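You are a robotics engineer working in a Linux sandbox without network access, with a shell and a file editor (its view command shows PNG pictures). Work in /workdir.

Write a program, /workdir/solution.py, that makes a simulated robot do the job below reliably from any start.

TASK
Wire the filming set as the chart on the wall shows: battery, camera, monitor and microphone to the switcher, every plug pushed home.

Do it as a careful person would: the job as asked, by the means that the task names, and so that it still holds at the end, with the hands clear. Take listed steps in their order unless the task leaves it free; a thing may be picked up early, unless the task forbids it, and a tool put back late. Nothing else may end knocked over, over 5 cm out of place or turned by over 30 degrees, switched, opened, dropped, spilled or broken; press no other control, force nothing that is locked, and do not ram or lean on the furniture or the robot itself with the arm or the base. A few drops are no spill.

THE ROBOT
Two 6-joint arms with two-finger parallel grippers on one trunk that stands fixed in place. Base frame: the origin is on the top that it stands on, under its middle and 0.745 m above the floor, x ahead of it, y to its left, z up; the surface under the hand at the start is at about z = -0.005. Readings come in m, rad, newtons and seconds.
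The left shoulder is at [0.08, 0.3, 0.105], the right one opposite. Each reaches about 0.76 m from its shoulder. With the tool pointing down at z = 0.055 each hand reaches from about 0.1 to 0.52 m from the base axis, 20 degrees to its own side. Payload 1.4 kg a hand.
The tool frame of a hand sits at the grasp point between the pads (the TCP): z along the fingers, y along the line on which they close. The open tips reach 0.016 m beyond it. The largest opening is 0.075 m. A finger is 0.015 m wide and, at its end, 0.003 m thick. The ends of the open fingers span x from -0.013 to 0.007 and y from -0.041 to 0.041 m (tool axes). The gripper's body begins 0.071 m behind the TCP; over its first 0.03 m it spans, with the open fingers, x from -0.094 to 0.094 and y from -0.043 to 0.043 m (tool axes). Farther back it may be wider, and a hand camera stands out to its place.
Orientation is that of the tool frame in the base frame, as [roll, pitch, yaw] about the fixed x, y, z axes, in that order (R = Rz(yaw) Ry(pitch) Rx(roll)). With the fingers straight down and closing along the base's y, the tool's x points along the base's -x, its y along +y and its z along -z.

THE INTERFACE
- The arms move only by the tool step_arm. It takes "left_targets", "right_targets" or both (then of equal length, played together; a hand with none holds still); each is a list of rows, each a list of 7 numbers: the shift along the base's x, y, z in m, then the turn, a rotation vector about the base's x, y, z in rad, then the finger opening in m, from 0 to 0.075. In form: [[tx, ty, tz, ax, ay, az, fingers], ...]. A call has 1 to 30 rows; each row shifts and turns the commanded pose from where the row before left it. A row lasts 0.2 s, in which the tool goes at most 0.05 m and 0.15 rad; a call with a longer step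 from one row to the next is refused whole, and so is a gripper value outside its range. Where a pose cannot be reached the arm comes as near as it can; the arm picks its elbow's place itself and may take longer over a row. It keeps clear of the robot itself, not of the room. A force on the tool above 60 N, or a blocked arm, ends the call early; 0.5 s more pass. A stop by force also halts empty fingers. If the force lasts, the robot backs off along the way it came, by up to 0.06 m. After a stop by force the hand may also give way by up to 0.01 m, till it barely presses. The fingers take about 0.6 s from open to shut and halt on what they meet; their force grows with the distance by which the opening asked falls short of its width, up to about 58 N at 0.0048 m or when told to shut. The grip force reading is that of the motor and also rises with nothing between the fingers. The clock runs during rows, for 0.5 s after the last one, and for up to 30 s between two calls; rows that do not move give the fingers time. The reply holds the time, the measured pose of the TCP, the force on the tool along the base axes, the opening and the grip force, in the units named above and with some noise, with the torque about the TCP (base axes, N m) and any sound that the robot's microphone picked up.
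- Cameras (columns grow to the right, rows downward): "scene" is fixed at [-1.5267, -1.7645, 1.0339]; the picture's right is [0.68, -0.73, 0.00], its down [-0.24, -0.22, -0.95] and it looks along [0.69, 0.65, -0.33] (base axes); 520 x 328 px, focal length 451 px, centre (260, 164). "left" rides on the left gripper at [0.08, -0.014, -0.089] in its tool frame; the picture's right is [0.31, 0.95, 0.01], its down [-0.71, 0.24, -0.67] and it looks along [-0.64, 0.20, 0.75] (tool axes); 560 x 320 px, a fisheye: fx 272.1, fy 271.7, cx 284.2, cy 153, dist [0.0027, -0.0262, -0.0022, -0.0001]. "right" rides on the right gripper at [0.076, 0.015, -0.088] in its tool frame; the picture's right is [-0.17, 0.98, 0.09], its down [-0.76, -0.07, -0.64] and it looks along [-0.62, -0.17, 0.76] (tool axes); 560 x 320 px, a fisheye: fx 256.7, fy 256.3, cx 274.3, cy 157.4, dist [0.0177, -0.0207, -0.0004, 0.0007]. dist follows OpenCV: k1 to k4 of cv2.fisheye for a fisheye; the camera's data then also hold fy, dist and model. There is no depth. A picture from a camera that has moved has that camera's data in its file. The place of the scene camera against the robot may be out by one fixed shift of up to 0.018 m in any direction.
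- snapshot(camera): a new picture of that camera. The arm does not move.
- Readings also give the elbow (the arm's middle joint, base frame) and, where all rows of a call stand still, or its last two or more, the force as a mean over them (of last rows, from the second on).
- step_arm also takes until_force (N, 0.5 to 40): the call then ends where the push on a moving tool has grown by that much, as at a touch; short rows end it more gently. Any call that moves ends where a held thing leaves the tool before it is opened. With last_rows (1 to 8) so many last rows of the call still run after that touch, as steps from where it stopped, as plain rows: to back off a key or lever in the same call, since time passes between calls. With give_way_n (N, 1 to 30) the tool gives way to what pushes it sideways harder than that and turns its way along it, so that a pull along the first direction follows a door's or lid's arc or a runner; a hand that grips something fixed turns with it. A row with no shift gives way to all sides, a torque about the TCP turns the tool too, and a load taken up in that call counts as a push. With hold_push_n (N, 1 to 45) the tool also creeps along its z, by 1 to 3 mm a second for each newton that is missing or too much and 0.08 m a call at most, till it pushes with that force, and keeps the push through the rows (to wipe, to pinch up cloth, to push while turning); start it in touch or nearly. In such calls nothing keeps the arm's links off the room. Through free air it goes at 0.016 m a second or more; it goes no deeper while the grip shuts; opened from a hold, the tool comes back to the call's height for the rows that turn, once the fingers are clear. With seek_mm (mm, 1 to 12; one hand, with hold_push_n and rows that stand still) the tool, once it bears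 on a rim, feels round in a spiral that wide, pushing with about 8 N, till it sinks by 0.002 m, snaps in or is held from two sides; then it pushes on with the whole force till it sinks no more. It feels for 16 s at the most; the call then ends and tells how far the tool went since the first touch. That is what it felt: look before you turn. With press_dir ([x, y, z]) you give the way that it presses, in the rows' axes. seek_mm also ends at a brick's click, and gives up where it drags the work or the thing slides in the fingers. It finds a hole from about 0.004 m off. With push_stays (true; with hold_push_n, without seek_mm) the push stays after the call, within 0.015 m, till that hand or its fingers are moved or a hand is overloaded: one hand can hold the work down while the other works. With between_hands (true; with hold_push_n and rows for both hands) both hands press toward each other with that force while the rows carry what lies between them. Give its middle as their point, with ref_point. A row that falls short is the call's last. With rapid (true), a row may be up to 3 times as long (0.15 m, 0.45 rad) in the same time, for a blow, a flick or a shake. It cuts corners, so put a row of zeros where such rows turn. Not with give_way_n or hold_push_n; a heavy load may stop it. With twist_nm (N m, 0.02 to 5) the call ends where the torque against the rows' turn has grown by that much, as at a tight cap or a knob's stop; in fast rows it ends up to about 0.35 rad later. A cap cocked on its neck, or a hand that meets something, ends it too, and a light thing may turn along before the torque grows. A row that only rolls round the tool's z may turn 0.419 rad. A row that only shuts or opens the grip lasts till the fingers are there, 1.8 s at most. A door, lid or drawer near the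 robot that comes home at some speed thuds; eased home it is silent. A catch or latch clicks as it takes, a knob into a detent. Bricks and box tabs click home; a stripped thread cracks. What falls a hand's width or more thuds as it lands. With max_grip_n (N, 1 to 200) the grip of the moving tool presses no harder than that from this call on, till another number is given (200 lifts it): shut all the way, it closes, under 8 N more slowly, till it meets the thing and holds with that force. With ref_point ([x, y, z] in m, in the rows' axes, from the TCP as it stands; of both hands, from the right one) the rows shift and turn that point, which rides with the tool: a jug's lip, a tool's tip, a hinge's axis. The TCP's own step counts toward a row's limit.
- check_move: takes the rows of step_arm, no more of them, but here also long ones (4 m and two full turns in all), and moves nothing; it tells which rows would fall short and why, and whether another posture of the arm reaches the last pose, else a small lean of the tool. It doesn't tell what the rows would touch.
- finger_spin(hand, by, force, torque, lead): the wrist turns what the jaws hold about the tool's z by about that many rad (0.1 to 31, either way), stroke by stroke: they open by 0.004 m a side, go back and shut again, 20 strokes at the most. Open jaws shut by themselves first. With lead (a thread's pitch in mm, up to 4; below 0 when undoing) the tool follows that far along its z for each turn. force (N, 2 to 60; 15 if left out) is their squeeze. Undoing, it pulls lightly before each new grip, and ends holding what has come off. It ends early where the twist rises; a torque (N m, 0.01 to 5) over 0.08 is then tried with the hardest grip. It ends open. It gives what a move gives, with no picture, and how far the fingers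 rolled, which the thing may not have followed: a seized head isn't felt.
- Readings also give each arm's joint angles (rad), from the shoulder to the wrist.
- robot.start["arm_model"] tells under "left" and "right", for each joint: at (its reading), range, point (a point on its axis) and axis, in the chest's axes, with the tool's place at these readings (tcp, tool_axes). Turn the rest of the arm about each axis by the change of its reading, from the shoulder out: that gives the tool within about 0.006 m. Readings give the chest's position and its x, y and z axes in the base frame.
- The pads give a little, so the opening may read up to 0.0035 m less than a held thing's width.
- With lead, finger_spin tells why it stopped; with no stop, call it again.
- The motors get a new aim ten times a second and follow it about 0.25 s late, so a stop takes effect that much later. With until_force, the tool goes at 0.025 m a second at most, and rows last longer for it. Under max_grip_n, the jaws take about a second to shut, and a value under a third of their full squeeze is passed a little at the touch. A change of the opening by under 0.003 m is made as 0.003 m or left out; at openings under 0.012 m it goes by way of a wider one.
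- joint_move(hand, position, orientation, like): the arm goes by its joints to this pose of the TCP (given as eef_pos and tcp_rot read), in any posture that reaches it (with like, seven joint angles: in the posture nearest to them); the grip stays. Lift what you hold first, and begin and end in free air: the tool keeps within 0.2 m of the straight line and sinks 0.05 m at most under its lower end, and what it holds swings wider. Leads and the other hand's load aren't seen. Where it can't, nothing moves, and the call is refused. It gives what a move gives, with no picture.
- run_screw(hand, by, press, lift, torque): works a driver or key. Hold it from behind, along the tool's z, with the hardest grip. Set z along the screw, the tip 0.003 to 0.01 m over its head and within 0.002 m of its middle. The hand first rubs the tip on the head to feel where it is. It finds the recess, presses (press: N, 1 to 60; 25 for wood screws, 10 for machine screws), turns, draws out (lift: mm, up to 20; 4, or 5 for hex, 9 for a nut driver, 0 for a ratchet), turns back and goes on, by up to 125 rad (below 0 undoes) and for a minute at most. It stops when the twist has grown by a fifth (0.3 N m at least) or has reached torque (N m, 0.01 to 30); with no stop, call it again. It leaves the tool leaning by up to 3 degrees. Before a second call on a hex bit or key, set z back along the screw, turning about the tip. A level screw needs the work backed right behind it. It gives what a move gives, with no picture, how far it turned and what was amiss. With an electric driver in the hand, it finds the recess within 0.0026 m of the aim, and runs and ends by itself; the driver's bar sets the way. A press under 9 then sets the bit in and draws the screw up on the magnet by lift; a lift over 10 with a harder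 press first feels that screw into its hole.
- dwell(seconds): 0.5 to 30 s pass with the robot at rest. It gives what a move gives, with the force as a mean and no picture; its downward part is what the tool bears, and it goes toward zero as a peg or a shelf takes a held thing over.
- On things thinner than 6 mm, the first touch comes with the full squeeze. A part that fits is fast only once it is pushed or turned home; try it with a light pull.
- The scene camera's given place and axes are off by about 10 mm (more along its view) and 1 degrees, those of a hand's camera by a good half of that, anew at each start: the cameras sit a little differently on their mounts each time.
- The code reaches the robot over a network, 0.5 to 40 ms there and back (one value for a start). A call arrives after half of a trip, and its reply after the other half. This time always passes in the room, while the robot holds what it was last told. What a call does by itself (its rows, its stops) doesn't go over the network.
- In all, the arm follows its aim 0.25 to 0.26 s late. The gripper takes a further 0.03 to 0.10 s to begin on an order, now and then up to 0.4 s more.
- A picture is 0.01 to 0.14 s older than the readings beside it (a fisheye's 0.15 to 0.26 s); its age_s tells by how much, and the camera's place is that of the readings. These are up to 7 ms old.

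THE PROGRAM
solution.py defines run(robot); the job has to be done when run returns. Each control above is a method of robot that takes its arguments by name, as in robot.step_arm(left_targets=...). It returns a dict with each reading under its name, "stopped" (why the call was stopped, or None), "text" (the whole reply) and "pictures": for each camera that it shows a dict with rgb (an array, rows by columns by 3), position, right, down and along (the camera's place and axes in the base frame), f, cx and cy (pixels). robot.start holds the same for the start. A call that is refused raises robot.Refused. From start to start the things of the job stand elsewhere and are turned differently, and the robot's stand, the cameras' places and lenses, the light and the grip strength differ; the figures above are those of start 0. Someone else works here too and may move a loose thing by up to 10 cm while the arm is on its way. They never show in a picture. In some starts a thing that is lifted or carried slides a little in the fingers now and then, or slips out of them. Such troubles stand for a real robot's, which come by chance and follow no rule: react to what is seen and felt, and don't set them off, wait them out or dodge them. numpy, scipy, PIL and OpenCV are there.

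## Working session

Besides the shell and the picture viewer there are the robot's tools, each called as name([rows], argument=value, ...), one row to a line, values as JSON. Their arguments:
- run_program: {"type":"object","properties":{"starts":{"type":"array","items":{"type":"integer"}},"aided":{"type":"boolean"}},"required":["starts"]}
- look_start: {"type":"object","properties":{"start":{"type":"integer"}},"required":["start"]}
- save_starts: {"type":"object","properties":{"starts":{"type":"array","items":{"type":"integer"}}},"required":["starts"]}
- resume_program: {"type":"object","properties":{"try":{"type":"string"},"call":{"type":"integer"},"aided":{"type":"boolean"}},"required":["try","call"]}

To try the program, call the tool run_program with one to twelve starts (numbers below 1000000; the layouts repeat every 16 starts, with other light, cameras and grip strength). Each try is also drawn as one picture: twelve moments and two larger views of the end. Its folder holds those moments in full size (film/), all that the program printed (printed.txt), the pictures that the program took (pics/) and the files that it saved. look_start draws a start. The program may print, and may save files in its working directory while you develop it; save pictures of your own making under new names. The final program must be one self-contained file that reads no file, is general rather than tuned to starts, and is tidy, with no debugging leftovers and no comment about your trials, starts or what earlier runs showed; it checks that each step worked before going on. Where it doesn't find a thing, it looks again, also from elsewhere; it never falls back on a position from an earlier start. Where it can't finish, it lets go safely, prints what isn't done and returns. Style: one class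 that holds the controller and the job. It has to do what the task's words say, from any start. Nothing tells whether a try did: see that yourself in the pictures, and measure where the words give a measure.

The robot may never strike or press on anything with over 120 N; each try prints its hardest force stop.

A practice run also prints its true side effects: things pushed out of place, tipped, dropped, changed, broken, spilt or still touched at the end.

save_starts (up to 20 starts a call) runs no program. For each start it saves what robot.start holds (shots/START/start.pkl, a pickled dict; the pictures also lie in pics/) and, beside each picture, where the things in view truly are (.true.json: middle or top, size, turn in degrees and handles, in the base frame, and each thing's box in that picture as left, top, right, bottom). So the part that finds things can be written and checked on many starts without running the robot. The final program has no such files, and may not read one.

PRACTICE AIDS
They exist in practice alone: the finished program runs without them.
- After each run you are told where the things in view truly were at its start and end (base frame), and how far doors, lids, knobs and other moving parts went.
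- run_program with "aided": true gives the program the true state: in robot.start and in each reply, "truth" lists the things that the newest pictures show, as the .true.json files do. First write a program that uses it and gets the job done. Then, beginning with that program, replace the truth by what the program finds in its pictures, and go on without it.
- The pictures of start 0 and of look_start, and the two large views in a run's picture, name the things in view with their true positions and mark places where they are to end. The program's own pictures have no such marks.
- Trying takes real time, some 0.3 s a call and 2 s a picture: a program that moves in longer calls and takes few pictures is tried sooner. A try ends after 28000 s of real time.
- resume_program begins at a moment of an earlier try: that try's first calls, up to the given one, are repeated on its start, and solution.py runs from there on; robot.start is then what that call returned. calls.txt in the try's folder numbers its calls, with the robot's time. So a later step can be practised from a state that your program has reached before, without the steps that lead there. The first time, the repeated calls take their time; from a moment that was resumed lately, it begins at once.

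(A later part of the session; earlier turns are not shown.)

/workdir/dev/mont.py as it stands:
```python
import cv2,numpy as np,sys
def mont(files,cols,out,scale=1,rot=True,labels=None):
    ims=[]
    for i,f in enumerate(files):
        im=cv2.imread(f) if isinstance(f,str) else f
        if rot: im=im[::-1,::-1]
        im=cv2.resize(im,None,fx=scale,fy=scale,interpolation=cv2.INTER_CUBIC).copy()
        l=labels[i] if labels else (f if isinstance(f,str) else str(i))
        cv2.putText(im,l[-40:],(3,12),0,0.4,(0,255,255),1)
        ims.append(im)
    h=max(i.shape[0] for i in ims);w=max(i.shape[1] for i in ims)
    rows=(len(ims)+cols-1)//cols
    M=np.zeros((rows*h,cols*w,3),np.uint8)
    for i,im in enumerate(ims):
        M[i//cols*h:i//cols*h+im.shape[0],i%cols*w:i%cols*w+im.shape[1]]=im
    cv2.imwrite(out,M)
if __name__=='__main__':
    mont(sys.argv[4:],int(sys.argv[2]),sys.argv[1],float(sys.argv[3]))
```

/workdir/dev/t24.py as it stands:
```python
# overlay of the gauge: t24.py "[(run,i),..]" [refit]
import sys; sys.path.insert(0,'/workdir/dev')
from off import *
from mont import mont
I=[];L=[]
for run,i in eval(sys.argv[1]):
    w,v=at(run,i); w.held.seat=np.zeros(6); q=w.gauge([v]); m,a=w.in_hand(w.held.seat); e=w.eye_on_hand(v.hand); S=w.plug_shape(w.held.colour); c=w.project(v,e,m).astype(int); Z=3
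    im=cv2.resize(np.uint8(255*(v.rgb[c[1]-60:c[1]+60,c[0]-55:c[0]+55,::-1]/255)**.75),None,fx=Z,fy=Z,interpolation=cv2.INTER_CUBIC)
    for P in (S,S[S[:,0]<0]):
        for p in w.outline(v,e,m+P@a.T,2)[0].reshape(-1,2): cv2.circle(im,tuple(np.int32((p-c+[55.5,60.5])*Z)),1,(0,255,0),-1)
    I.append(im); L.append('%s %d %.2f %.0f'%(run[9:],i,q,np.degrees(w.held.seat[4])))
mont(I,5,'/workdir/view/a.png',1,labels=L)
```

```bash
cd /workdir; cat src/g_gear.py src/h_job.py src/z_main.py src/d_wall.py
```

```text
    # ---------------------------------------------------------------- setting the gear straight

    def run_out(self, place):
        """How far a piece of gear at this place can slide back before it meets the batten."""
        rear = place[:3] + DEPTH * self.scale * ahead(place[3])
        return max(0, (self.batten[:3] - rear) @ ahead(self.batten[3])) / max(0.1, np.cos(place[3] - self.batten[3]))

    def backed(self, name):
        """Whether the batten would take a push on the face of this piece of gear squarely."""
        place = self.gear[name]
        rear = place[:3] + (DEPTH * self.scale + self.run_out(place)) * ahead(place[3])
        aside = (rear - self.batten[:3]) @ ahead(self.batten[3] + np.pi / 2)
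        return abs(aside) < BATTEN_HALF - 0.02 and abs(place[3] - self.batten[3]) < 0.16 and self.run_out(place) < 0.055

    def passages(self, name):
        """Clear ways, as rows of places, that take a piece of gear to a square stand at the batten; the best first."""
        place, row, half = self.gear[name], heading(self.batten[3]), DEPTH * self.scale / 2
        body = (np.vstack([self.lattice(np.array(box), 5) for box in self.blocks([name])]) - place[:3]) @ heading(place[3])
        batten = [*(self.batten[:3] + 0.03 * row[:, 0])[:2], self.table, 0.02, BATTEN_HALF, 0.03, self.batten[3]]
        boxes, found = np.vstack([self.obstacles(but=name), batten]), []
        middle = place[:3] + half * ahead(place[3])
        back, aside, _ = (middle - self.batten[:3]) @ row
        share = np.linspace(0, 1, 15)[:, None]
        yaws = place[3] + (self.batten[3] - place[3]) * (1 - np.cos(np.pi * share[:, 0])) / 2
        for goal, *detour in grid(aside + np.arange(-0.15, 0.151, 0.01), [0, -0.025, -0.05, -0.08], [0, -0.03, 0.03], [0]):
            if abs(goal) < BATTEN_HALF - 0.035:
                way = share * [-half - 0.012 - back, goal - aside, 0] + np.sin(np.pi * share) * detour
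                places = np.c_[middle + way @ row.T - half * ahead(yaws), yaws]
                gaps = self.distances(places[:, None, :3] + body @ heading(-yaws), boxes).min((1, 2))
                if gaps.min() > min(0.008, gaps[0] - 0.003) and gaps[-1] > 0.01:
                    found.append((abs(goal) + 0.5 * length(detour) - 3 * np.minimum(gaps, 0.02)[[-1, 4, 7, 10]].sum(), places))
        return [places for _, places in sorted(found, key=lambda passage: passage[0])]

    def holds_on(self, name, places):
        """The best hold on a piece of gear for a passage: its cost, the hand, and the hand's poses."""
        behind, height, _, twists = HANDLES[name]
        points = places[:, :3] + self.scale * (behind * ahead(places[:, 3]) + (height - SOCKET_HEIGHT) * UP)
        twist, tilt = np.radians(grid(twists, [0, 15, 30, 45, 60])).T
        frames = attitude(places[:, 3] + twist[:, None], tilt[:, None])
        toes, holds = points - frames @ PAD, []
        for hand in SIDE:
            room = np.minimum(self.room(hand, toes, frames, WIDE, but=name).min(1),
                              self.room(hand, (toes - 0.06 * frames[..., 2] + 0.02 * UP)[:, [0, -1]], frames[:, [0, -1]], WIDE).min(1))
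            costs = np.where(room > 0.004, 0.01 / room.clip(0.004, 0.02) + 0.5 * tilt + np.abs(np.sin(twist)), np.inf)
            best = np.argmin(costs)
            holds.append((costs[best], hand, toes[best], frames[best]))
        return min(holds, key=lambda hold: hold[0])

    def litter(self, views, place):
        """How much of the leads lies where a piece of gear would stand, from 0 to 1."""
        floor = grid(np.arange(-0.002, 0.06, 0.004), np.arange(-0.044, 0.045, 0.004), [0.005 - SOCKET_HEIGHT])
        points, seen, covered = place[:3] + self.scale * floor @ heading(-place[3]), 0.5, 0
        for view in views:
            pixels = self.project(view, self.eye(view), points)
            covered, seen = covered + self.sample(sum(self.paint(view).values()), pixels), seen + self.sample(view.bare, pixels)
        return np.sort(covered / seen)[-6:].mean()

    def stands(self, name, views):
        """The best way to stand a piece of gear square before the batten, as a list of one or none."""
        found = []
        for rank, places in enumerate(self.passages(name)[:40]):
            cost, hand, toes, frames = self.holds_on(name, places)
            if np.isfinite(cost) and self.litter(views, places[-1]) < 0.4:
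                found.append(Record(name=name, hand=hand, toes=toes, frames=frames, place=places[-1], cost=cost + 0.01 * rank))
        return sorted(found, key=lambda stand: stand.cost)[:1]

    def straighten(self, stand):
        """Lift a piece of gear by its top and set it down at its new stand."""
        hand, toes, frames = stand.hand, stand.toes, stand.frames
        self.park(OTHER[hand])
        self.grip[hand] = WIDE
        if not self.travel(hand, toes[0] - 0.06 * frames[0, :, 2] + 0.02 * UP, frames[0]):
            return
        if self.settle(hand, toes[0], frames[0], 0.002, 3) and abs(self.fingers(hand, 0) - HANDLES[stand.name][2]) < 0.008:
            for weight in range(4, 19, 2):
                if not self.press(hand, toes[0] + 0.006 * UP, frames[0], weight * UP) or self.pose(hand)[0][2] > toes[0, 2] + 0.005:
                    break
            if self.press(hand, toes + 0.016 * UP, frames, weight * UP):
                self.press(hand, toes[-1] + np.outer([0.008, 0.002, 0, 0], UP), frames[-1], np.outer([1, 1, 0.5, 0], weight * UP))
                self.gear[stand.name] = stand.place
        self.press(hand, *self.pose(hand), 0 * UP)
        self.fingers(hand, WIDE)
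        toe, frame = self.pose(hand)
        self.shift(hand, toe - 0.06 * frame[:, 2] + 0.02 * UP, frame, step=0.012, still=2)
    # ---------------------------------------------------------------- the job

    def watch(self, view):
        """Bring the places of the gear up to date from a view."""
        for name, place in self.gear.items():
            if reading := self.track(view, name, place):
                self.gear[name] = np.r_[reading[1][:2], self.table + SOCKET_HEIGHT * self.scale, reading[1][3]]

    def look_for(self, names):
        """Look along the row, from more and more places, till these pieces of gear are found. Returns the views."""
        views, row = [], self.gear['switcher']
        for hand in sorted(SIDE, key=lambda hand: SIDE[hand] * sum(GEAR[name].side for name in names), reverse=True):
            for aside, yaw in SIDE[hand] * np.array(SIDE_LOOKS):
                toe = row[:3] + heading(row[3]) @ [-0.15, aside, 0.11]
                if names and (view := self.look_at(hand, toe, attitude(row[3] + np.radians(yaw), 0.5))):
                    views.append(view)
                    names = sorted(set(names) - set(self.discover([view], names)))
        return views

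    def survey(self):
        """Find the gear, and calibrate the arms and their cameras on it. Returns the views."""
        for hand in SIDE:
            self.grip[hand] = WIDE
            self.shift(hand, self.pose(hand)[0] + [-0.01, 0, 0.06], attitude(0.0, 0.25))
            self.shift(hand, *self.mirrored(hand, *SURVEY[0]), step=0.04)
        views = [self.look_from(hand, pose) for hand in SIDE for pose in SURVEY]
        self.toes = [(views[i * len(SURVEY)], self.find_toes(hand, views)) for i, hand in enumerate(SIDE)]
        self.discover(views, list(GEAR))
        self.calibrate(views)
        for name in GEAR:
            views += self.look_for({name} - set(self.gear))
        for hand, side in SIDE.items():
            near = sorted(self.gear, key=lambda name: -side * self.gear[name][1])
            for index, yaw, tilt, roll, up in CLOSE_UPS:
                place = self.gear[near[min(index, len(near) - 1)]]
                yaw = place[3] + side * np.radians(yaw)
                frame = attitude(yaw, np.radians(tilt), side * np.radians(roll))
                toes = place[:3] + up * UP - np.array([[0.07], [0.1], [0.13]]) * ahead(yaw)
                toes = toes[self.room(hand, toes, frame, WIDE) > 0.02]
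                if len(toes) and (view := self.look_at(hand, toes[0], frame)):
                    views.append(view)
        self.calibrate(views)
        return views

    def open_links(self, links):
        """For each lead that isn't wired yet, the links that it may make."""
        found = {}
        for colour, lead in LEADS.items():
            for link in links:
                ends = {self.seated.get(socket) for socket in link}
                if (ends == {colour, None} or ends == {None} and colour not in self.seated.values()
                        and GEAR[link[0][0]].sockets[0][1] == lead.kind):
                    found.setdefault(colour, []).append(link)
        return found

    def choices(self, plugs, link):
        """What could be done next with a lead's loose plugs: grasps that lead to a socket, or to a better place."""
        sockets, choices = sorted(link, key=lambda socket: self.socket(*socket)[1]), []
        lefts = [plug.place[1] + 0.15 * np.sin(plug.place[2]) for plug in plugs]
        for plug, left in zip(plugs, lefts):
            # The left end goes to the left socket, so that the stiff cord is never doubled back.
            end = int(left > (np.mean(lefts) if len(plugs) > 1 else self.gear['switcher'][1]))
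            end = 1 - end if sockets[end] in self.seated else end
            socket, grasps = sockets[end], []
            for hand in SIDE:
                for tilt in self.tilts(hand, socket, plug.colour)[:1]:
                    grasps += self.grasps(plug, hand, grid([0, -0.15, 0.15], [tilt]))[:1]
            for grasp in grasps:
                grasp.socket, grasp.way = socket, grasp.way * [0, 1]
            for grasp in self.shifts(plug, socket, 2 * end - 1):
                grasp.socket, grasp.cost = None, grasp.cost + 1
                grasps.append(grasp)
            for grasp in grasps:
                grasp.cost += 2 * length(self.socket(*socket)[:2] - plug.place[:2]) + 2 * (not self.backed(socket[0]))
                if not self.anchor(plug.colour):
                    # Leads near the gear go first, before others are looped over them; and their outer ends first.
                    behind = np.mean([(self.batten[:2] - other.place[:2]) @ ahead(self.batten[3])[:2] for other in plugs])
                    grasp.cost += 15 * behind + 5 * (socket != link[0])
            choices += grasps
        return choices

    def carry_out(self, choice):
        """Pick a plug up and take it to its socket or its new place."""
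        hand, grasp = choice.hand, self.take(choice)
        if grasp and not choice.socket:
            self.lay_down(hand, *choice.goal)
        elif grasp and not self.plug_in(hand, choice.socket):
            self.lay_down(hand, grasp.toe, grasp.frame, ahead(grasp.spot[2]))

    def check_seats(self):
        """After a plug was heard to pop out, try the seated ones till it is found; the other end of the last lead first."""
        for socket in sorted(self.seated, key=lambda socket: self.seated[socket] != self.held.colour):
            if self.pops > 0:
                self.pops -= self.press_home(socket)
        self.pops = 0

    def wire(self, links):
        """Do the most promising thing, again and again, till all links are made or nothing helps."""
        tried, fruitless, most = Counter(), 0, 0
        while (leads := self.open_links(links)) and fruitless < 12:
            begun = {colour: leads[colour] for colour in leads if self.anchor(colour)}
            leads = begun if begun and fruitless < 6 else leads
            plugs, views = self.search(leads, fruitless % 4 == 3)
            crooked = [name for name in HANDLES if name in self.gear and not self.backed(name) and tried[name] < 3
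                       and name not in (socket[0] for socket in self.seated)]
            if stand := next((stand for name in crooked for stand in self.stands(name, views)), None):
                tried[stand.name] += 1
                self.straighten(stand)
                continue
            choices = [choice for colour in leads for link in leads[colour] for choice in self.choices(plugs[colour], link)]
            for choice in choices:
                choice.key = choice.hand, choice.plug.colour, choice.socket, choice.on_cord, most
            if choices:
                choice = min(choices, key=lambda choice: choice.cost + 1.5 * tried[choice.key])
                tried[choice.key] += 1
                self.carry_out(choice)
                self.check_seats()
            fruitless, most = (fruitless + 1) * (len(self.seated) <= most), max(most, len(self.seated))

    def run(self):
        chart = self.read_chart(self.survey())
        links = [((name, GEAR[name].sockets[0][2]), ('switcher', label)) for name, label in chart.items() if name in self.gear]
        self.wire(links)
        for socket in list(self.stuck):
            self.press_home(socket)
        for hand in SIDE:
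            self.park(hand)
        for socket in sum(links, ()):
            if socket not in self.seated or socket in self.stuck:
                print('Not plugged in: %s, %s' % socket)


def run(robot):
    Wirer(robot).run()

    # ---------------------------------------------------------------- reading the chart

    def lettering(self, texts, left, top, right, bottom):
        """The fine detail of dark texts within these bounds (mm), at 2 mm to a pixel."""
        sheet = np.zeros(((bottom - top) * DOTS // 4, (right - left) * DOTS // 4), np.float32)
        for text, x, y, size in texts:
            self.draw_text(sheet, text, (x - left) / 4, (y - top) / 4, size / 4, -100)
        return self.detail(cv2.GaussianBlur(cv2.resize(sheet, None, fx=2 / DOTS, fy=2 / DOTS, interpolation=cv2.INTER_AREA), (0, 0), 0.8))

    def read_chart(self, views):
        """Find the chart, and the batten by it. Returns the switcher's socket for each name that could be read."""
        eyes, switcher = [self.eye(view) for view in views], self.gear['switcher']
        gear = [self.lattice(np.array(box), 5, 0.004) for box in self.blocks(self.gear)]
        prints = [self.detail(view.grey) * (~self.finger_cover(view, margin=0.004) & ~self.cover(view, eye, gear))
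                  for view, eye in zip(views, eyes)]

        def wall(place, wider, higher):
            xs, ys = np.arange(-303 - wider, 88 + wider, 2), np.arange(-95 - higher, 192 + higher, 2)
            points = self.on_face(place, *np.meshgrid(xs, ys), 1)
            return sum(self.sample(image, self.project(view, eye, points)) for view, eye, image in zip(views, eyes, prints))

        def match(place, back, yaw, wider, higher):
            place = place + np.r_[back * ahead(place[3]), yaw]
            _, score, _, (i, j) = cv2.minMaxLoc(cv2.matchTemplate(wall(place, wider, higher), model, cv2.TM_CCORR))
            return score, *self.on_face(place, 2 * i - wider, 2 * j - higher, 1), place[3]

        place, model = np.r_[self.on_face(switcher, 80, -220), switcher[3]], self.lettering(CHART_HEADINGS + CHART_LABELS, *CHART)
        place = np.array(max(match(place, *trial, 160, 40) for trial in grid(np.arange(0.22, 0.43, 0.02), [-0.12, 0, 0.12]))[1:])
        for step in 0.8 ** np.arange(9):
            place = np.array(max(match(place, *trial, 10, 10) for trial in step * grid([-0.012, 0, 0.012], [-0.06, 0, 0.06]))[1:])
            column, names, chart = wall(place, 0, 0)[:, :88], [], {}
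            for name, size in CHART_NAMES.items():
                word = self.lettering([(name.upper(), 0, 0, size)], -72, -12, 72, 12)
                scores = cv2.matchTemplate(column, word, cv2.TM_CCOEFF_NORMED)
                rows = sorted((scores[int(y / 2) + 39:int(y / 2) + 46].max(), label, y) for label, _, y, _ in CHART_LABELS)
                if rows[-1][0] > max(0.5, rows[-2][0] + 0.08):
                    chart[name] = rows[-1][1]
                    names.append((name.upper(), -217, rows[-1][2], size))
            model = self.lettering(CHART_HEADINGS + CHART_LABELS + names, *CHART)
        self.batten = np.r_[place[:3] + heading(place[3]) @ BATTEN, place[3]]
        return chart
```

```bash
cd /workdir; cat dev/mk.sh dev/wrap.py dev/ed.py dev/lg.sh dev/off.py dev/show.py dev/res.py
```

```text
#!/bin/bash
cd /workdir; if [ "$1" = final ]; then cat src/*.py > solution.py; else cat src/[a-y]_*.py dev/wrap.py $1 > solution.py; fi; python -m py_compile solution.py && wc -l solution.py; rm -rf __pycache__


import pickle, builtins, time, traceback, copy
np.set_printoptions(precision=1, suppress=True, linewidth=220)
def log(*a):
    with open('log.txt', 'a') as f: builtins.print(*a, file=f)
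d = np.radians
def mm(v): return '[' + ' '.join('%.1f' % (x * 1e3) for x in np.ravel(v)) + ']'
def cm(v): return '[' + ' '.join('%.0f' % (x * 1e3) for x in np.ravel(v)) + ']'
def dg(v): return '<' + ' '.join('%.0f' % ((np.degrees(x) + 180) % 360 - 180) for x in np.ravel(v)) + '>'
class Proxy:
    def __init__(s, r):
        s.r = r; s.start = {k: v for k, v in r.start.items() if k != 'truth'}; s.Refused = r.Refused; s.truth = []; s.calls = 0; s.moves = []; s.last = {}
        st = dict(s.start); st['pictures'] = {h: {k: v for k, v in p.items() if k != 'rgb'} for h, p in st['pictures'].items()}; pickle.dump(st, open('start.pkl', 'wb'))
    def snapshot(s, **k):
        o = s.r.snapshot(**k); s.calls += 1; s.truth = o.get('truth') or []; s.pic = dict(o['pictures'][k['camera']]); s.pic['rgb'] = np.array(s.pic['rgb'])
        for t in s.truth:
            if t['name'] in GEAR:
                p = np.r_[np.array(t['centre'])[:2] * 1e3, (t['yaw'] + 270) % 360 - 180]; q = s.last.setdefault(t['name'], p)
                if np.abs(p - q).max() > 8: log('      ~', t['name'], cm(q / 1e3), cm(p / 1e3)); s.last[t['name']] = p
        return o
    def step_arm(s, **k):
        o = s.r.step_arm(**k); s.calls += 1; s.truth = o.get('truth') or s.truth
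        s.moves.append((k, {a: v for a, v in o.items() if a not in ('pictures', 'truth', 'text')}))
        if o.get('heard') or (o['stopped'] and 'until_force' not in k): log('    !', s.calls, o.get('heard'), str(o['stopped'])[:90], [f.name for f in traceback.extract_stack() if f.name not in ('drive', 'follow', 'step_arm')][-4:])
        return o
class Dev(Wirer):
    n = 0; target = None
    def look(self, h):
        v = super().look(h); v.n = self.n; tag = traceback.extract_stack()[-2].name
        pickle.dump(dict(tag=tag, hand=h, pic=self.robot.pic, truth=self.robot.truth, call=self.robot.calls, o={k: x for k, x in self.reading.items() if k not in ('pictures', 'truth')},
                         state={k: getattr(self, k) for k in ('error', 'gear', 'table', 'scale', 'seated', 'held', 'grip', 'target', 'batten', 'stuck')}), open(f's{self.n:03d}.pkl', 'wb')); self.n += 1
        return v
    def tgear(self, name):
        for t in self.robot.truth:
            if t['name'] == name:
                a = d(t['yaw'] + 90); k = max(t['size']) / {'switcher': .254, 'battery': .148, 'camera': .146, 'monitor': .194, 'microphone': .21}[name]
                return np.r_[(np.array(t['centre']) - ahead(a) * t['size'][1] / 2)[:2], t['foot_top_z'][0] + 0.0407 * k, a], k
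    def tplug(self, col, near):
        T = [t for t in self.robot.truth if t['name'] == col + ' plug']
        if T:
            t = min(T, key=lambda t: length(np.array(t['centre'])[:2] - near[:2])); return np.array(t['centre']), d(t['yaw'] + 90), d(t['tilt'] - 90), t['size'][2]
    def rel(self, h):
        g, p = self.tgear(self.target[0]), self.tplug(self.held.colour, self.pose(h)[0])
        if not (g and p): return ''
        u = next(s[0] for s in GEAR[self.target[0]].sockets if s[2] == self.target[1]); S = g[0][:3] + ahead(g[0][3] - np.pi / 2) * u * g[1] / 1e3
        return mm((p[0] + heading(p[1], p[2])[:, 0] * p[3] / 2 - S) @ heading(g[0][3])) + dg([p[1] - g[0][3], p[2]])
    def travel(self, h, toe, frame, *a, **k):
        p = self.pose(h)[0]; r = super().travel(h, toe, frame, *a, **k)
        if not r: log('    NO TRAVEL #%d' % self.n, h, cm(p), cm(toe), dg(self.posture(h, np.asarray(toe, float), frame)), 'at', cm(self.pose(h)[0]), traceback.extract_stack()[-2].name)
        return r
    def calibrate(self, V):
        r = super().calibrate(V); log('cal k %.3f table %.1f' % (self.scale, self.table * 1e3), ' '.join(n[:3] + cm(g[:2]) + dg(g[3]) for n, g in self.gear.items()))
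    def search(self, *a):
        P = super().search(*a); log(' search #%d' % self.n, ' '.join('%s%s%s%.2f' % (p.colour[0], cm(p.place[:2]), dg(p.place[2]), p.score) for p in sum(P[0].values(), []))); return P
    def straighten(self, s):
        b = self.batten; self.td = ''; self.tr = []; self.p0 = np.zeros(3), np.eye(3); g = self.gear[s.name]; super().straighten(s); log('DO STAND', s.name, *[cm(((p - b)[:3] @ heading(b[3]))[:2]) + dg(p[3] - b[3]) for p in (g, self.gear[s.name])], self.td)
    def press_home(self, s):
        self.target = s; self.td = self.gs = ''; r = super().press_home(s); self.target = None; log('  PRESS_HOME #%d' % self.n, s, r, self.td); return r
    def carry_out(self, c):
        log('DO call %d #%d t%.0f' % (self.robot.calls, self.n, self.reading['t']), c.hand, c.plug.colour, cm(c.spot[:2]), dg(c.spot[2]), 'way', dg(c.way), 'cord' * c.on_cord, c.socket or 'to ' + cm(c.goal[0][:2]) + dg(np.arctan2(c.goal[2][1], c.goal[2][0])), 'cost %.1f' % c.cost)
        super().carry_out(c); log('  ==> STUCK' if c.socket in self.stuck else '  ==> SEATED' if c.socket in self.seated else '  ==> -')
    def touch_down(self, h, toe, frame):
        r = super().touch_down(h, toe, frame); self.td = mm(self.pose(h)[0] - toe); return r
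    def fingers(self, h, o):
        r = super().fingers(h, o)
        if o == 0: self.td += ' shut' + mm(r)
        return r
    def take(self, g):
        self.td = ''; r = super().take(g); log('  take', bool(r), self.td, r and dg(r.way) + cm(r.opening)); return r
    def gauge(self, V):
        q = super().gauge(V); self.gs += ' #%d q%.2f' % (V[-1].n, q) + (mm(self.held.seat[:3]) + dg(self.held.seat[3:5])) * (len(V) > 1); return q
    def sight(self, v, s, depth):
        g = self.gear[s[0]].copy(); r = super().sight(v, s, depth); self.gs += ' sight%d' % r + mm((self.gear[s[0]] - g)[:3] @ heading(g[3]))
        if depth > .01: log('    after', self.gs, mm((self.tip(v.hand) - self.socket(*s)) @ heading(g[3])), 'true', self.rel(v.hand)); self.gs = ''
        return r
    def plug_in(self, h, s):
        self.target = s; self.gs = ''; r = super().plug_in(h, s); self.target = None
        if self.gs: log('  ', self.gs)
        return r
    def push(self, h, so, toe, frame, *a):
        way = ahead(self.gear[so[0]][3]); self.tr = []; self.p0 = toe, np.array([way, np.cross(UP, way), UP]); s = mm(self.p0[1] @ (self.pose(h)[0] - toe)) + ' true' + (self.rel(h) if self.target else '')
        r = super().push(h, so, toe, frame, *a); log('  ', self.gs, 'push', s.split('true')[1], 'SNAP' * r, self.tr[-2] if len(self.tr) > 1 else ''); self.gs = ''
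        with open('push.txt', 'a') as f: builtins.print(self.target, self.robot.calls, s, *self.tr, sep='\n  ', file=f)
        return r
    def press(self, h, toe, frame, F):
        r = super().press(h, toe, frame, F); self.tr.append('%.0f' % length(np.atleast_2d(F)[0, :2]) + mm(self.p0[1] @ (self.pose(h)[0] - self.p0[0])) + (self.rel(h) if self.target else '') + 'F' + cm(self.p0[1] @ self.reading[h + '_wrist_force'] / 1e3)); return r
def run(robot):
    w = Dev(Proxy(robot)); t = time.time()
    try: w.run()
    except Exception: log(traceback.format_exc()); print('EXCEPTION')
    pickle.dump(w.robot.moves, open('moves.pkl', 'wb')); log('END seated', len(w.seated), 'calls', w.robot.calls, 'pics', w.n, 't %.0f real %.0f' % (w.reading['t'], time.time() - t))
import glob,re
FILES=lambda: sorted(glob.glob('/workdir/src/*.py'))
def sub(*pairs,f=None):
    """replace unique strings in whichever src file holds them; warns and goes on"""
    for a,b in zip(pairs[::2],pairs[1::2]):
        hits=[(g,open(g).read()) for g in ([f] if f else FILES())]; n=sum(s.count(a) for _,s in hits)
        if n!=1: print('!! SUB',n,repr(a[:70])); continue
        for g,s in hits:
            if a in s: open(g,'w').write(s.replace(a,b))
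def wrap(*pairs): sub(*pairs,f='/workdir/dev/wrap.py')
def method(name,text):
    """replace a whole method (with its decorator) in whichever src file holds it"""
    for f in FILES():
        s=open(f).read(); m=re.search(r'(    @\w+\n)?    def '+name+r'\(.*?(?=\n    (def |@|# ---)|\Z)',s,re.S)
        if m:
            open(f,'w').write(s[:m.start()]+text.strip('\n')+'\n'*bool(text)+s[m.end()+(not text):]); return
    print('!! METHOD',name)
#!/bin/bash
# one line per action
for r in "$@"; do echo "=== $r"; grep -v '^cal' /workdir/runs/$r/log.txt | tr '\n' ' ' | sed -E 's/ +/ /g; s/ search/\nS/g; s/! [0-9]+ snap None \[[^]]*\]//g; s/ call [0-9]+//g; s/ t[0-9]+ / /g; s/take True/T/g; s/take False/F/g; s/ None//g; s/==> //g; s/[(]'"'"'switcher'"'"', //g; s/, '"'"'(VIDEO|SOUND|12 V)'"'"'[)]//g; s/['"'"'()]//g; s/ way//g; s/ cost / c/g' | sed -E 's/^(S #[0-9]+) ([wrby]\[[^D]*){3,}DO/\1 .. DO/; s/DO #[0-9]+ //'; echo; done
import sys,glob,pickle,time
exec(''.join(open(f).read() for f in sorted(glob.glob('/workdir/src/[a-y]_*.py'))))
np.set_printoptions(precision=2,suppress=True,linewidth=200); d=np.radians
def load(run):
    L=[pickle.load(open(f,'rb')) for f in sorted(glob.glob(f'/workdir/runs/{run}/s[0-9]*.pkl'))]; n=int(run.split('start')[1])
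    import os
    class Rb:
        start=pickle.load(open(f'/workdir/runs/{run}/start.pkl' if os.path.exists(f'/workdir/runs/{run}/start.pkl') else f'/workdir/shots/{n}/start.pkl','rb'))
        def snapshot(s,camera): return {'pictures':{camera:s.pic}}
    w=Wirer(Rb()); V=[]; w.true={}
    for r in L:
        w.robot.pic=r['pic']; w.reading=r['o']; v=w.look(r['hand']); v.rec=r; v.tag=r['tag']; V.append(v)
        for t in r['truth'] or []:
            if t['name'] in GEAR and t['name'] not in w.true:
                a=d(t['yaw']+90); k=max(t['size'])/{'switcher':.254,'battery':.148,'camera':.146,'monitor':.194,'microphone':.21}[t['name']]; w.tk=k if t['name']=='switcher' else getattr(w,'tk',k); w.tz=t['foot_top_z'][0]
                c=np.array(t['centre'])-ahead(a)*t['size'][1]/2; w.true[t['name']]=np.r_[c[:2],w.tz+.041*k,a]
    return w,V

def at(run,i):
    """the Wirer and the view as they were at picture i of a run"""
    r=pickle.load(open(f'/workdir/runs/{run}/s{i:03d}.pkl','rb'))
    class Rb:
        start=pickle.load(open(f'/workdir/runs/{run}/start.pkl','rb'))
        def snapshot(s,camera): return {'pictures':{camera:r['pic']}}
    w=Wirer(Rb()); w.__dict__.update(r['state']); w.reading=r['o']; v=w.look(r['hand']); v.rec=r; return w,v
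def moves(run,a,b):
    w,_=at(run,len(glob.glob(f'/workdir/runs/{run}/s[0-9]*.pkl'))-1); M=pickle.load(open(f'/workdir/runs/{run}/moves.pkl','rb'))
    for k,o in M:
        if a<=o['t']<=b:
            h='left' if 'left_targets' in k else 'right'; w.reading=o; p,R=w.pose(h); q=w.joints(h)
            print('%.0f'%o['t'],h[0],len(k[h+'_targets']),np.round(p*1e3,1),np.round(np.degrees(q)),'cl %.0f'%(1e3*w.clearance(h,q,o[h+'_opening'])),np.round(o[h+'_wrist_force']),'op %.1f'%(o[h+'_opening']*1e3),str(o['stopped'] or '')[:60])
def survey_views(run,n=24,last=24):
    w,_=at(run,last); V=[at(run,i)[1] for i in range(n)]; return w,V
import sys,pickle,numpy as np; sys.path.insert(0,'/workdir/dev')
from mont import mont
import glob
run=sys.argv[1]; idx=list(eval(sys.argv[2])); sc=float(sys.argv[3]); cols=int(sys.argv[4]); crop=eval(sys.argv[5]) if len(sys.argv)>5 else (0,320,0,560)
L=[pickle.load(open(f'/workdir/runs/{run}/s{i:03d}.pkl','rb')) for i in idx]
mont([(255*(r['pic']['rgb'][crop[0]:crop[1],crop[2]:crop[3],::-1]/255.)**0.75).astype(np.uint8) for r in L],cols,'/workdir/view/a.png',sc,labels=[f"{i} {r['hand'][0]} {r['tag']}" for i,r in zip(idx,L)])
"""res.py RUN PIC BODYFILE: a dev solution that starts with the state saved at picture PIC"""
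import sys,pickle,base64,glob,subprocess
run,i,body=sys.argv[1],int(sys.argv[2]),open(sys.argv[3]).read()
r=pickle.load(open(f'/workdir/runs/{run}/s{i:03d}.pkl','rb')); st=pickle.load(open(f'/workdir/runs/{run}/start.pkl','rb'))
blob=base64.b64encode(pickle.dumps((st,r['state']))).decode()
open('/tmp/res_tail.py','w').write(f'''
def run(robot):
    import base64
    st, state = pickle.loads(base64.b64decode("{blob}")); p = Proxy.__new__(Proxy); p.__dict__.update(r=robot, start=st, Refused=robot.Refused, truth=robot.start.get('truth') or [], calls=0, moves=[], last={{}})
    pickle.dump(st, open('start.pkl', 'wb')); w = Dev(p); w.__dict__.update(state); w.reading = robot.start; w.aim = {{h: w.motors(h) for h in SIDE}}; w.gs = w.td = ''
    try: body(w, p)
    except Exception: log(traceback.format_exc()); print('EXCEPTION')
    pickle.dump(w.robot.moves, open('moves.pkl', 'wb')); log('END seated', len(w.seated), 'calls', p.calls)
{body}''')
subprocess.run(['/workdir/dev/mk.sh','/tmp/res_tail.py']); print('picture at call',r['call'])
```

```bash
cd /workdir; dev/lg.sh 022_start8 022_start3 022_start0 022_start1; ls runs | tail -20; cat t23.py t24.py
```

```text
=== 022_start8

S #24 .. DO STAND camera [-129 234]<36> [-137 211]<0> shut[60.0] ~ camera [439 310 42] [439 249 6]
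S #31 .. DO STAND battery [-151 369]<33> [-137 334]<0> shut[11.3] ~ battery [412 442 38] [433 373 5]
S #35 .. DO STAND microphone [-154 -306]<-62> [-154 -306]<-62> shut[34.5] ~ microphone [443 -328 -57] [453 -314 -5]
S #36 .. DO STAND microphone [-154 -306]<-62> [-137 -361]<0> shut[36.5] ~ microphone [453 -314 -5] [472 -341 46]
S #45 .. right yellow [274 -227] <-93> <0 3> to [300 -330]<-56> c7.6 T [0.8 -0.2 2.6] shut[12.2] <0 3>[32] -
S #51 .. left blue [390 -142] <-62> <0 48> monitor c3.7 T [-0.2 -0.5 -0.5] shut[19.4] <17 48>[38]  #52 q0.64 sight1[0.3 2.0 0.7] #53 q0.63[0.7 -0.5 1.0]<0 -1> push [-2.7 0.5 -0.1]<-2 2> SNAP 6[8.8 1.1 0.7][8.3 0.1 0.5]<-1 1>F[-5 -3 -0] SEATED
S #55 b[315 184]<126>0.90 left blue [315 184] <126> <-180 32> to [180 -30]<118> c2.9 T [0.6 -1.2 1.8] shut[19.7] <-180 32>[38] -
S #60 b[196 80]<-143>0.94 left blue [196 80] <-143> <0 37> OUT c0.7 F [-1.4 -0.1 5.4] shut[11.9] -
S #66 b[204 84]<-142>0.93 right blue [204 84] <-142> <-180 3> to [180 30]<139> c3.0 F -
S #77 b[204 84]<-141>0.93 left blue [204 84] <-141> <-180 3> to [180 30]<110> c2.5 F -
S #82 b[203 81]<-158>0.94 right blue [203 81] <-158> <-180 3> to [180 30]<139> c2.9 T [0.7 0.4 5.1] shut[21.5] <-180 3>[38] -
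S #88 b[181 37]<-178>0.86 right blue [181 37] <-178> <0 37> OUT c1.6 F -
S #99 .. right blue [182 38] <176> <0 37> OUT c1.2 F -
S #110 .. left blue [181 37] <-171> <0 37> OUT c1.3 F [-1.0 -0.2 5.7] shut[11.6] -
S #121 .. right blue [200 53] <160> <0 37> OUT c0.7 F -
S #132 .. left white [340 144] <67> <0 43> battery c4.7 T [-0.9 0.5 1.9] shut[11.9] <-9 43>[32]  #133 q0.59 sight1[2.7 -1.2 -0.4] sight1[-0.8 0.1 1.4] #134 q0.59[-1.8 0.3 1.4]<-0 1> push [-1.4 -0.7 -0.1]<1 0> SNAP 6[9.0 -0.8 1.1][9.6 -1.1 0.9]<0 0>F[-8 1 1] SEATED
S #145 w[268 -11]<-85>1.03 left white [268 -11] <-85> <0 37> 12 V c5.5 T [-0.7 1.2 2.9] shut[12.2] <0 37>[32] ! 514 stopped in row 7 left hand: the arm was blocked; the commanded pose is now the measured [push, push, press, press] #146 q0.51 sight1[-0.1 -0.0 -0.7] #147 q0.50[0.5 1.0 0.3]<-1 -4> push [-22.1 2.0 8.8]<3 8> 32[14.6 5.2 -6.1][-5.6 4.1 2.9]<3 6>F[0 -0 0] after sight1[-12.5 -2.5 1.1] [5.5 2.5 -2.6] true [-15.0 3.9 10.2]<6 9> ! 533 stopped in row 6 left hand: the arm was blocked; the commanded pose is now the measured [push, push, press, press] push [-15.0 3.9 10.2]<6 9> 32[8.8 5.6 -5.9][-5.5 6.5 2.9]<4 6>F[0 0 0] STUCK
S #159 b[202 71]<159>0.84 right blue [202 71] <159> <0 37> OUT c0.9 F -
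S #170 b[201 72]<161>0.81 right blue [201 72] <161> <0 3> to [180 60]<108> c2.1 F -
S #181 b[207 63]<166>0.73 left blue [207 63] <166> <-180 3> to [300 90]<82> c2.6 F -
S #192 b[206 62]<167>0.76 right blue [206 62] <167> <0 37> OUT c2.2 F -
S #203 b[206 63]<167>0.79 left blue [206 63] <167> <-180 3> to [300 90]<82> c2.6 F -
S #214 b[203 63]<167>0.79 right blue [203 63] <167> <0 37> OUT c1.0 F -
S #225 .. right yellow [303 -334] <-71> <0 37> microphone c4.8 T [1.9 -1.3 0.8] shut[11.9] <0 37>[32] #226 q0.69 sight0[0.0 0.0 0.0] -
S #237 .. right yellow [312 -361] <-43> <0 37> microphone c4.6 T [-0.7 -2.4 0.5] shut[11.9] <-9 37>[32] #238 q0.67 sight0[0.0 0.0 0.0] -
S #249 .. right yellow [309 -366] <-43> <0 37> microphone c4.6 T [0.4 -1.0 0.5] shut[11.9] <0 37>[32] #250 q0.68 sight0[0.0 0.0 0.0] -
S #261 .. right yellow [309 -368] <-42> <0 32> to [330 -330]<-22> c7.6 T [0.1 0.0 0.5] shut[11.9] <-9 32>[32] -
S #272 .. right yellow [308 -318] <-35> <0 32> cord to [280 -332]<-54> c7.8 T [0.4 0.7 0.5] shut[2.0] <0 32>[23] -
S #283 .. left red [264 247] <83> <-180 3> to [300 270]<48> c8.8 T [-0.3 -0.5 3.8] shut[19.4] <-180 3>[38] - PRESS_HOME #286 12 V True shut[0.0] END seated 2 calls 918 pics 286 t 1873 real 1799 
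=== 022_start3

S #28 .. DO STAND battery [-177 381]<-18> [-134 312]<0> shut[11.1] ~ battery [400 395 -13] [445 349 5]
S #32 .. right blue [391 -183] <-75> <0 37> monitor c3.8 T [0.0 -0.6 -3.1] shut[20.4] <17 37>[38] #33 q0.57 sight0[0.0 0.0 0.0] -
S #38 .. DO STAND microphone [-180 -385]<4> [-134 -370]<0> shut[33.5] ~ microphone [464 -351 8] [501 -337 4]
S #42 .. right blue [397 -192] <-32> <0 37> monitor c3.2 T [-0.8 -0.8 -3.6] shut[19.0] <0 37>[38]  #43 q0.64 sight1[0.3 0.5 0.5] #44 q0.61[-0.2 -0.2 1.4]<0 1> push [-2.3 -0.8 -1.6]<0 -2> SNAP 20[15.9 0.4 3.8][7.7 -0.5 -0.0]<0 -3>F[-20 1 -2] SEATED
S #46 b[350 226]<94>0.92 left blue [350 226] <94> <-180 32> to [180 30]<114> c2.4 T [0.3 -0.1 -4.5] shut[19.4] <-180 32>[38] - ~ switcher [435 45 6] [444 15 15]
S #48 b[173 33]<107>0.97 right blue [173 33] <107> <0 37> OUT c0.9 T [0.0 -0.1 -0.5] shut[17.7] <0 37>[29] #49 q0.38 sight1[0.2 1.5 1.0] #50 q0.40[4.6 0.1 1.2]<-0 -3> push [-40.4 -23.6 12.6]<-92 10> after sight1[15.4 0.1 -0.5] [-22.4 -0.1 0.5] true [-58.8 -22.8 12.6]<-92 10> -
S #57 b[262 -14]<178>0.91 left blue [293 -3] <-138> <-180 32> cord to [194 0]<114> c5.3 F [0.4 -0.4 -3.0] shut[0.0] -
S #68
S #78
S #80 b[263 -15]<-172>0.97 right blue [294 -1] <-140> <-180 32> cord to [207 10]<143> c7.4 F [-0.6 -0.1 -3.0] shut[0.0] -
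S #86 .. left red [253 390] <93> <0 43> camera c5.0 T [-1.0 1.3 -1.8] shut[18.9] <0 43>[38]  #87 q0.68 sight1[-0.5 -0.0 -0.3] #88 q0.67[-1.7 0.7 1.6]<-0 1> push [-4.1 0.7 -1.0]<0 0> SNAP 16[11.0 0.6 2.5][7.9 0.1 -0.4]<0 -1>F[-14 1 2] SEATED
S #91 r[261 -75]<-87>1.00 b[263 -15]<-179>0.87 left red [261 -75] <-87> <0 37> IN 2 c2.8 T [-1.3 -0.9 -3.6] shut[19.4] <0 37>[29]  #92 q0.71 sight1[0.3 -0.3 0.3] #93 q0.71[-1.5 0.7 1.3]<-0 2> push [-3.4 1.6 -1.1]<1 -1> SNAP 16[53.6 13.8 -0.0][8.0 1.1 0.3]<4 0>F[-12 2 -3] SEATED ~ switcher [444 15 15] [481 29 8]
S #98 b[286 33]<-58>1.00 left blue [286 33] <-58> <0 37> OUT c0.8 F -
S #103 b[286 32]<-58>1.00 right blue [286 32] <-58> <0 3> to [180 60]<112> c2.2 F -
S #105 b[286 33]<-57>1.00 left blue [286 33] <-57> <0 37> OUT c0.8 F -
S #116 b[286 33]<-57>1.00 left blue [304 85] <175> <-180 32> cord to [201 8]<112> c3.5 F [0.7 -0.8 -4.3] shut[0.0] -
S #120 b[285 23]<-51>0.91 right blue [285 23] <-51> <0 37> OUT c5.9 F -
S #122 b[284 25]<-55>0.87 right blue [284 25] <-55> <0 3> to [180 60]<112> c2.0 T [1.7 1.7 0.6] shut[19.6] <0 3>[38] -
S #125 .. left blue [188 0] <40> <-180 32> to [210 90]<103> c2.1 F -
S #136 .. right blue [189 -8] <30> <0 37> OUT c1.3 F -
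S #139 .. left blue [188 -0] <43> <-180 32> to [180 60]<113> c2.1 F -
S #144 .. right blue [160 -28] <41> <0 32> cord to [193 28]<113> c3.5 F [-0.4 -1.4 0.2] shut[0.0] -
S #147 .. right blue [195 12] <63> <0 37> OUT c0.7 T [0.4 -0.1 -0.7] shut[17.9] <0 37>[29] ! 543 stopped in row 8 right hand: the arm was blocked; the commanded pose is now the measured [push, push, press, press] #148 q0.40 sight1[-0.4 1.1 0.3] #149 q0.40[0.8 -0.0 1.1]<-0 -1> push [-57.0 18.8 21.6]<134 27> 32[14.0 -1.0 -3.9][-46.3 7.5 16.3]<141 21>F[-1 -0 -0] after sight1[-8.5 4.6 0.6] [1.5 -4.6 -2.9] true [-53.9 8.1 19.5]<137 24> push [-53.9 8.1 19.5]<137 24> 14[18.0 -0.8 1.8][-28.5 18.2 23.5]<99 24>F[-15 1 0] STUCK
S #152 .. right yellow [232 -156] <-90> <-180 3> to [300 -360]<-81> c7.8 T [1.0 -1.0 -0.0] shut[12.1] <-180 3>[31] -
S #154 .. right yellow [304 -366] <-83> <0 37> microphone c5.0 T [0.7 0.1 -0.6] shut[12.1] <0 37>[31]  #155 q0.63 sight1[0.1 -0.1 -0.3] #156 q0.64[-1.1 -0.1 2.4]<-0 0> push [-4.0 3.0 0.9]<0 1> SNAP 24[46.8 -0.3 2.4][27.8 -0.2 0.3]<0 0>F[-16 -1 1] SEATED
S #158 y[226 -10]<106>0.96 right yellow [226 -10] <106> <0 37> MIC c0.7 T [-1.2 0.1 -1.4] shut[12.1] <0 37>[31] ~ microphone [501 -337 4] [515 -336 4]  #159 q0.65 sight1[0.5 -0.4 -0.2] #160 q0.64[-2.1 -0.2 2.6]<-0 1> push [-2.6 -0.2 -0.7]<0 0> SNAP 24[32.6 -1.3 2.2][28.5 0.7 0.3]<0 0>F[-13 1 -1] SEATED
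S #162 w[310 -287]<-95>0.93 w[307 150]<111>0.91 left white [307 150] <111> <-180 3> to [300 330]<67> c8.9 T [-0.0 0.5 -3.9] shut[12.2] <-180 3>[31] -
S #173 w[301 333]<73>1.00 left white [301 333] <73> <0 43> battery c3.8 T [0.3 -0.3 -3.2] shut[12.1] <0 43>[31]  #174 q0.66 sight1[1.2 -1.4 -1.4] sight1[-0.6 1.0 -0.0] #175 q0.65[-2.2 0.6 3.3]<0 1> push [-4.3 0.9 -0.1]<0 -1> SNAP 24[33.2 -0.6 2.2][7.8 -0.1 -0.1]<1 -1>F[-15 -0 -2] SEATED ~ battery [445 349 5] [466 352 4]
S #178 w[297 -10]<-68>0.93 left white [297 -10] <-68> <0 37> 12 V c0.7 T [-1.6 -0.2 -3.9] shut[12.2] <0 37>[31]  #179 q0.65 sight1[-0.2 -0.7 -0.2] #180 q0.67[-0.9 0.6 3.8]<-0 3> push [-1.9 1.3 -0.1]<1 -1> SNAP 20[11.9 2.8 2.2][9.0 0.6 -0.1]<1 -1>F[-23 1 4] SEATED PRESS_HOME #183 OUT True shut[0.0] END seated 7 calls 787 pics 183 t 1380 real 1672 
=== 022_start0

S #30 .. DO STAND battery [-145 334]<36> [-138 331]<0> shut[11.5] ~ battery [521 340 27] [522 301 -8]
S #37 .. DO STAND microphone [-190 -332]<-16> [-138 -370]<0> shut[33.8] ~ microphone [372 -368 -25] [412 -396 -10]
S #46 .. left blue [320 -212] <-87> <0 48> monitor c3.3 T [-0.9 -1.1 -0.8] shut[19.8] <0 48>[38]  #47 q0.59 sight1[0.2 1.5 -0.3] #48 q0.61[-0.3 1.0 1.9]<-1 1> push [-4.8 -0.3 -0.7]<-1 1> SNAP 8[12.5 2.1 0.6][8.4 0.2 0.3]<-1 1>F[-8 -3 3] SEATED
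S #50 b[377 126]<60>0.99 left blue [377 126] <60> <0 37> OUT c0.7 T [0.5 0.7 1.9] shut[20.0] <0 37>[38]  #51 q0.67 sight1[-0.3 -0.3 0.3] #52 q0.67[0.3 0.9 1.7]<-1 1> push [-2.5 -0.1 -1.0]<1 0> SNAP 6[8.8 0.4 1.1][8.7 0.1 1.0]<1 0>F[-5 1 0] SEATED
S #60 .. left red [372 334] <56> <0 43> camera c4.8 T [-0.5 0.9 0.6] shut[19.5] <0 43>[38]  #61 q0.66 sight1[0.7 0.0 0.2] #62 q0.66[0.7 1.3 1.7]<0 -1> push [-3.8 1.4 -0.9]<-2 1> SNAP 10[10.0 0.7 1.2][7.5 -0.4 0.1]<-2 1>F[-11 -1 2] SEATED
S #67 r[228 -86]<-113>0.91 right red [248 -14] <-101> <-180 32> cord to [229 27]<-108> c3.8 T [-0.5 -0.0 1.5] shut[2.2] <-180 32>[23] -
S #69 r[206 -42]<-102>1.02 left red [206 -42] <-102> <0 37> IN 2 c0.9 T [-1.3 0.6 5.1] shut[20.0] <0 37>[38]  #70 q0.69 sight1[0.7 0.9 0.1] #71 q0.68[-0.3 1.1 1.4]<-0 2> push [-2.9 0.5 0.0]<0 0> SNAP 10[9.5 0.1 1.1][7.5 -0.5 1.0]<0 0>F[-10 -2 1] SEATED
S #79 .. left white [247 186] <105> <-180 3> to [300 300]<57> c8.5 T [0.5 0.3 7.8] shut[12.5] <-180 3>[23] -
S #87 .. left white [296 311] <78> <0 43> battery c4.8 T [-0.9 1.0 3.7] shut[12.5] <0 43>[32]  #88 q0.58 sight1[2.9 -1.4 -0.1] sight1[-0.2 0.6 0.7] #89 q0.58[-3.5 0.7 1.9]<-0 -1> push [-57.8 -1.2 -0.9]<-180 1> SNAP 10[12.1 -0.3 1.3][-42.8 -0.1 0.1]<-180 1>F[-10 0 -0] SEATED
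S #91 w[288 -31]<-89>0.95 left white [284 33] <-93> <0 32> cord to [252 119]<-102> c3.7 T [0.5 -1.5 3.8] shut[2.5] <0 32>[23] -
S #93 w[276 32]<-56>0.97 left white [276 32] <-56> <0 37> 12 V c0.6 T [-0.3 -0.1 4.1] shut[12.5] <0 37>[32]  #94 q0.56 sight1[-0.5 -0.4 0.4] #95 q0.58[-8.6 0.6 5.5]<-0 -8> push [-52.0 -0.2 -0.5]<-179 1> SNAP 10[6.1 0.2 1.7][-43.8 -0.7 0.5]<-179 1>F[-8 0 -3] SEATED
S #103 y[131 -148]<-96>1.00 y[238 279]<71>0.99 left yellow [131 -148] <-96> <0 32> to [330 -90]<-31> c9.1 T [-1.0 -0.2 5.5] shut[12.5] <0 32>[32] -
S #106 y[231 308]<76>1.00 y[317 -107]<-47>0.95 right yellow [317 -107] <-47> <0 37> microphone c6.0 T [-0.6 -1.1 1.0] shut[12.5] <0 37>[32]  #107 q0.70 sight1[0.9 0.5 -0.7] #108 q0.68[-0.3 -0.3 1.1]<1 -1> push [-9.2 2.6 0.3]<-1 -1> SNAP 20[47.7 2.5 1.4][28.6 0.6 0.3]<0 -1>F[-20 1 -1] SEATED ~ microphone [412 -396 -10] [421 -398 -11]
S #110 y[168 -23]<88>0.91 right yellow [168 -23] <88> <0 37> MIC c0.8 T [-1.3 0.4 3.3] shut[12.5] <0 37>[32]  #111 q0.69 sight1[0.0 0.9 -0.6] #112 q0.69[-0.4 -0.1 1.6]<0 2> push [-3.9 1.3 0.0]<0 0> SNAP 14[35.4 -4.4 1.2][27.9 0.8 0.4]<0 -1>F[-15 -1 0] SEATED END seated 8 calls 518 pics 113 t 882 real 1035 
=== 022_start1

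S #28 .. DO STAND camera [-134 211]<24> [-134 206]<0> shut[58.6] ~ camera [450 133 21] [443 106 -3]
S #34 .. DO STAND battery [-178 385]<7> [-134 322]<0> shut[11.1] ~ battery [421 296 5] [455 221 -3]
S #40 .. right blue [296 170] <101> <0 43> camera c3.6 T [-2.1 0.4 -1.6] shut[19.2] <0 43>[38]  #41 q0.64 sight1[-0.7 0.0 -1.2] #42 q0.62[4.0 0.1 -0.8]<-0 0> push [-5.6 -0.4 -0.8]<1 1> SNAP 8[31.2 -2.5 1.4][8.4 -0.1 0.7]<0 0>F[-7 2 -2] SEATED
S #44 b[339 -235]<-52>1.00 left blue [292 -155] <-56> <0 32> cord to [293 -94]<-112> c5.9 ~ camera [443 106 -3] [462 104 -3] T [0.2 -1.5 -0.2] shut[2.4] <0 32>[14] -
S #46 b[255 -201]<-86>0.96 left blue [255 -201] <-86> <0 37> IN 2 c2.7 T [-1.8 -0.4 1.7] shut[19.2] <-17 37>[29]  #47 q0.62 sight1[-0.2 -0.4 0.3] #48 q0.61[3.9 -0.1 -0.1]<-0 0> push [-2.1 -1.4 1.4]<-1 1> SNAP 10[9.4 2.3 1.1][7.9 -0.7 0.5]<-1 -1>F[-9 -1 3] SEATED
S #58 .. right red [294 -388] <-102> <0 37> monitor c3.9 T [0.1 -0.9 2.4] shut[19.2] <9 37>[38]  #59 q0.73 sight1[-0.8 -0.2 0.5] #60 q0.72[0.6 -0.3 -2.3]<1 2> push [-2.8 -0.8 0.0]<-5 -2> SNAP 10[8.7 -0.1 1.1][7.3 -0.9 0.4]<-4 -1>F[-13 -1 4] SEATED
S #63 r[348 11]<54>0.99 right red [348 11] <54> <0 37> OUT c1.2 T [-0.3 -1.2 -0.6] shut[18.9] <0 37>[38]  #64 q0.72 sight1[0.1 0.9 -0.1] #65 q0.71[2.2 -0.1 -0.6]<0 0> push [-4.4 1.0 -0.0]<-1 0> SNAP 8[9.5 -1.3 1.7][7.7 -0.1 0.1]<-1 -2>F[-10 -2 2] SEATED
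S #73 .. right yellow [185 -353] <-97> <0 37> microphone c5.9 T [-1.1 -0.8 4.4] shut[11.9] <0 37>[31]  #74 q0.71 sight1[0.2 -2.1 -0.9] #75 q0.71[-0.6 -0.1 -0.2]<0 1> push [-6.7 -0.0 -0.1]<-1 0> SNAP 8[32.7 0.5 0.1][28.4 -0.2 0.5]<-1 1>F[-5 1 0] SEATED
S #77 y[166 -82]<115>0.92 right yellow [166 -82] <115> <0 37> MIC c0.7 T [-0.2 1.7 3.5] shut[11.6] <0 37>[31]  #78 q0.70 sight1[0.3 0.4 -0.4] #79 q0.70[0.3 -0.1 0.0]<0 2> push [-3.3 -1.1 -1.0]<-1 0> SNAP 10[30.0 -1.2 1.5][27.6 0.6 0.4]<0 -1>F[-9 -0 -0] SEATED
S #87 w[269 366]<-177>1.01 w[206 -446]<-104>0.90 right white [206 -446] <-104> <0 37> 12 V c10.5 T [0.8 -0.9 3.2] shut[11.6] <0 37>[31]  #88 q0.70 sight1[-0.1 1.0 -0.4] #89 q0.71[-2.7 -0.2 -0.9]<-0 3> push [-4.7 2.6 0.1]<0 -2> SNAP 6[10.9 -2.4 0.5][8.5 0.5 0.1]<0 -2>F[-5 -0 -1] SEATED
S #91 w[226 62]<0>0.95 left white [226 62] <0> <0 43> battery c1.0 T [1.5 0.7 3.6] shut[11.6] <0 43>[31]  #92 q0.58 sight1[0.1 1.9 0.2] sight1[-0.4 1.8 -0.5] #93 q0.51[3.5 -0.1 -1.9]<0 6> push [-3.3 0.4 -0.9]<-2 -6> SNAP 8[22.7 -0.2 0.3][7.8 0.4 0.4]<-1 -3>F[-9 0 -1] SEATED END seated 8 calls 451 pics 94 t 736 real 893 
019_start11
019_start2
019_start3
019_start6
020_start3
021_start13
021_start15
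021_start4
021_start5
021_start7
021_start8
021_start9
022_start0
022_start1
022_start10
022_start11
022_start15
022_start2
022_start3
022_start8cat: t23.py: No such file or directory
cat: t24.py: No such file or directory
```

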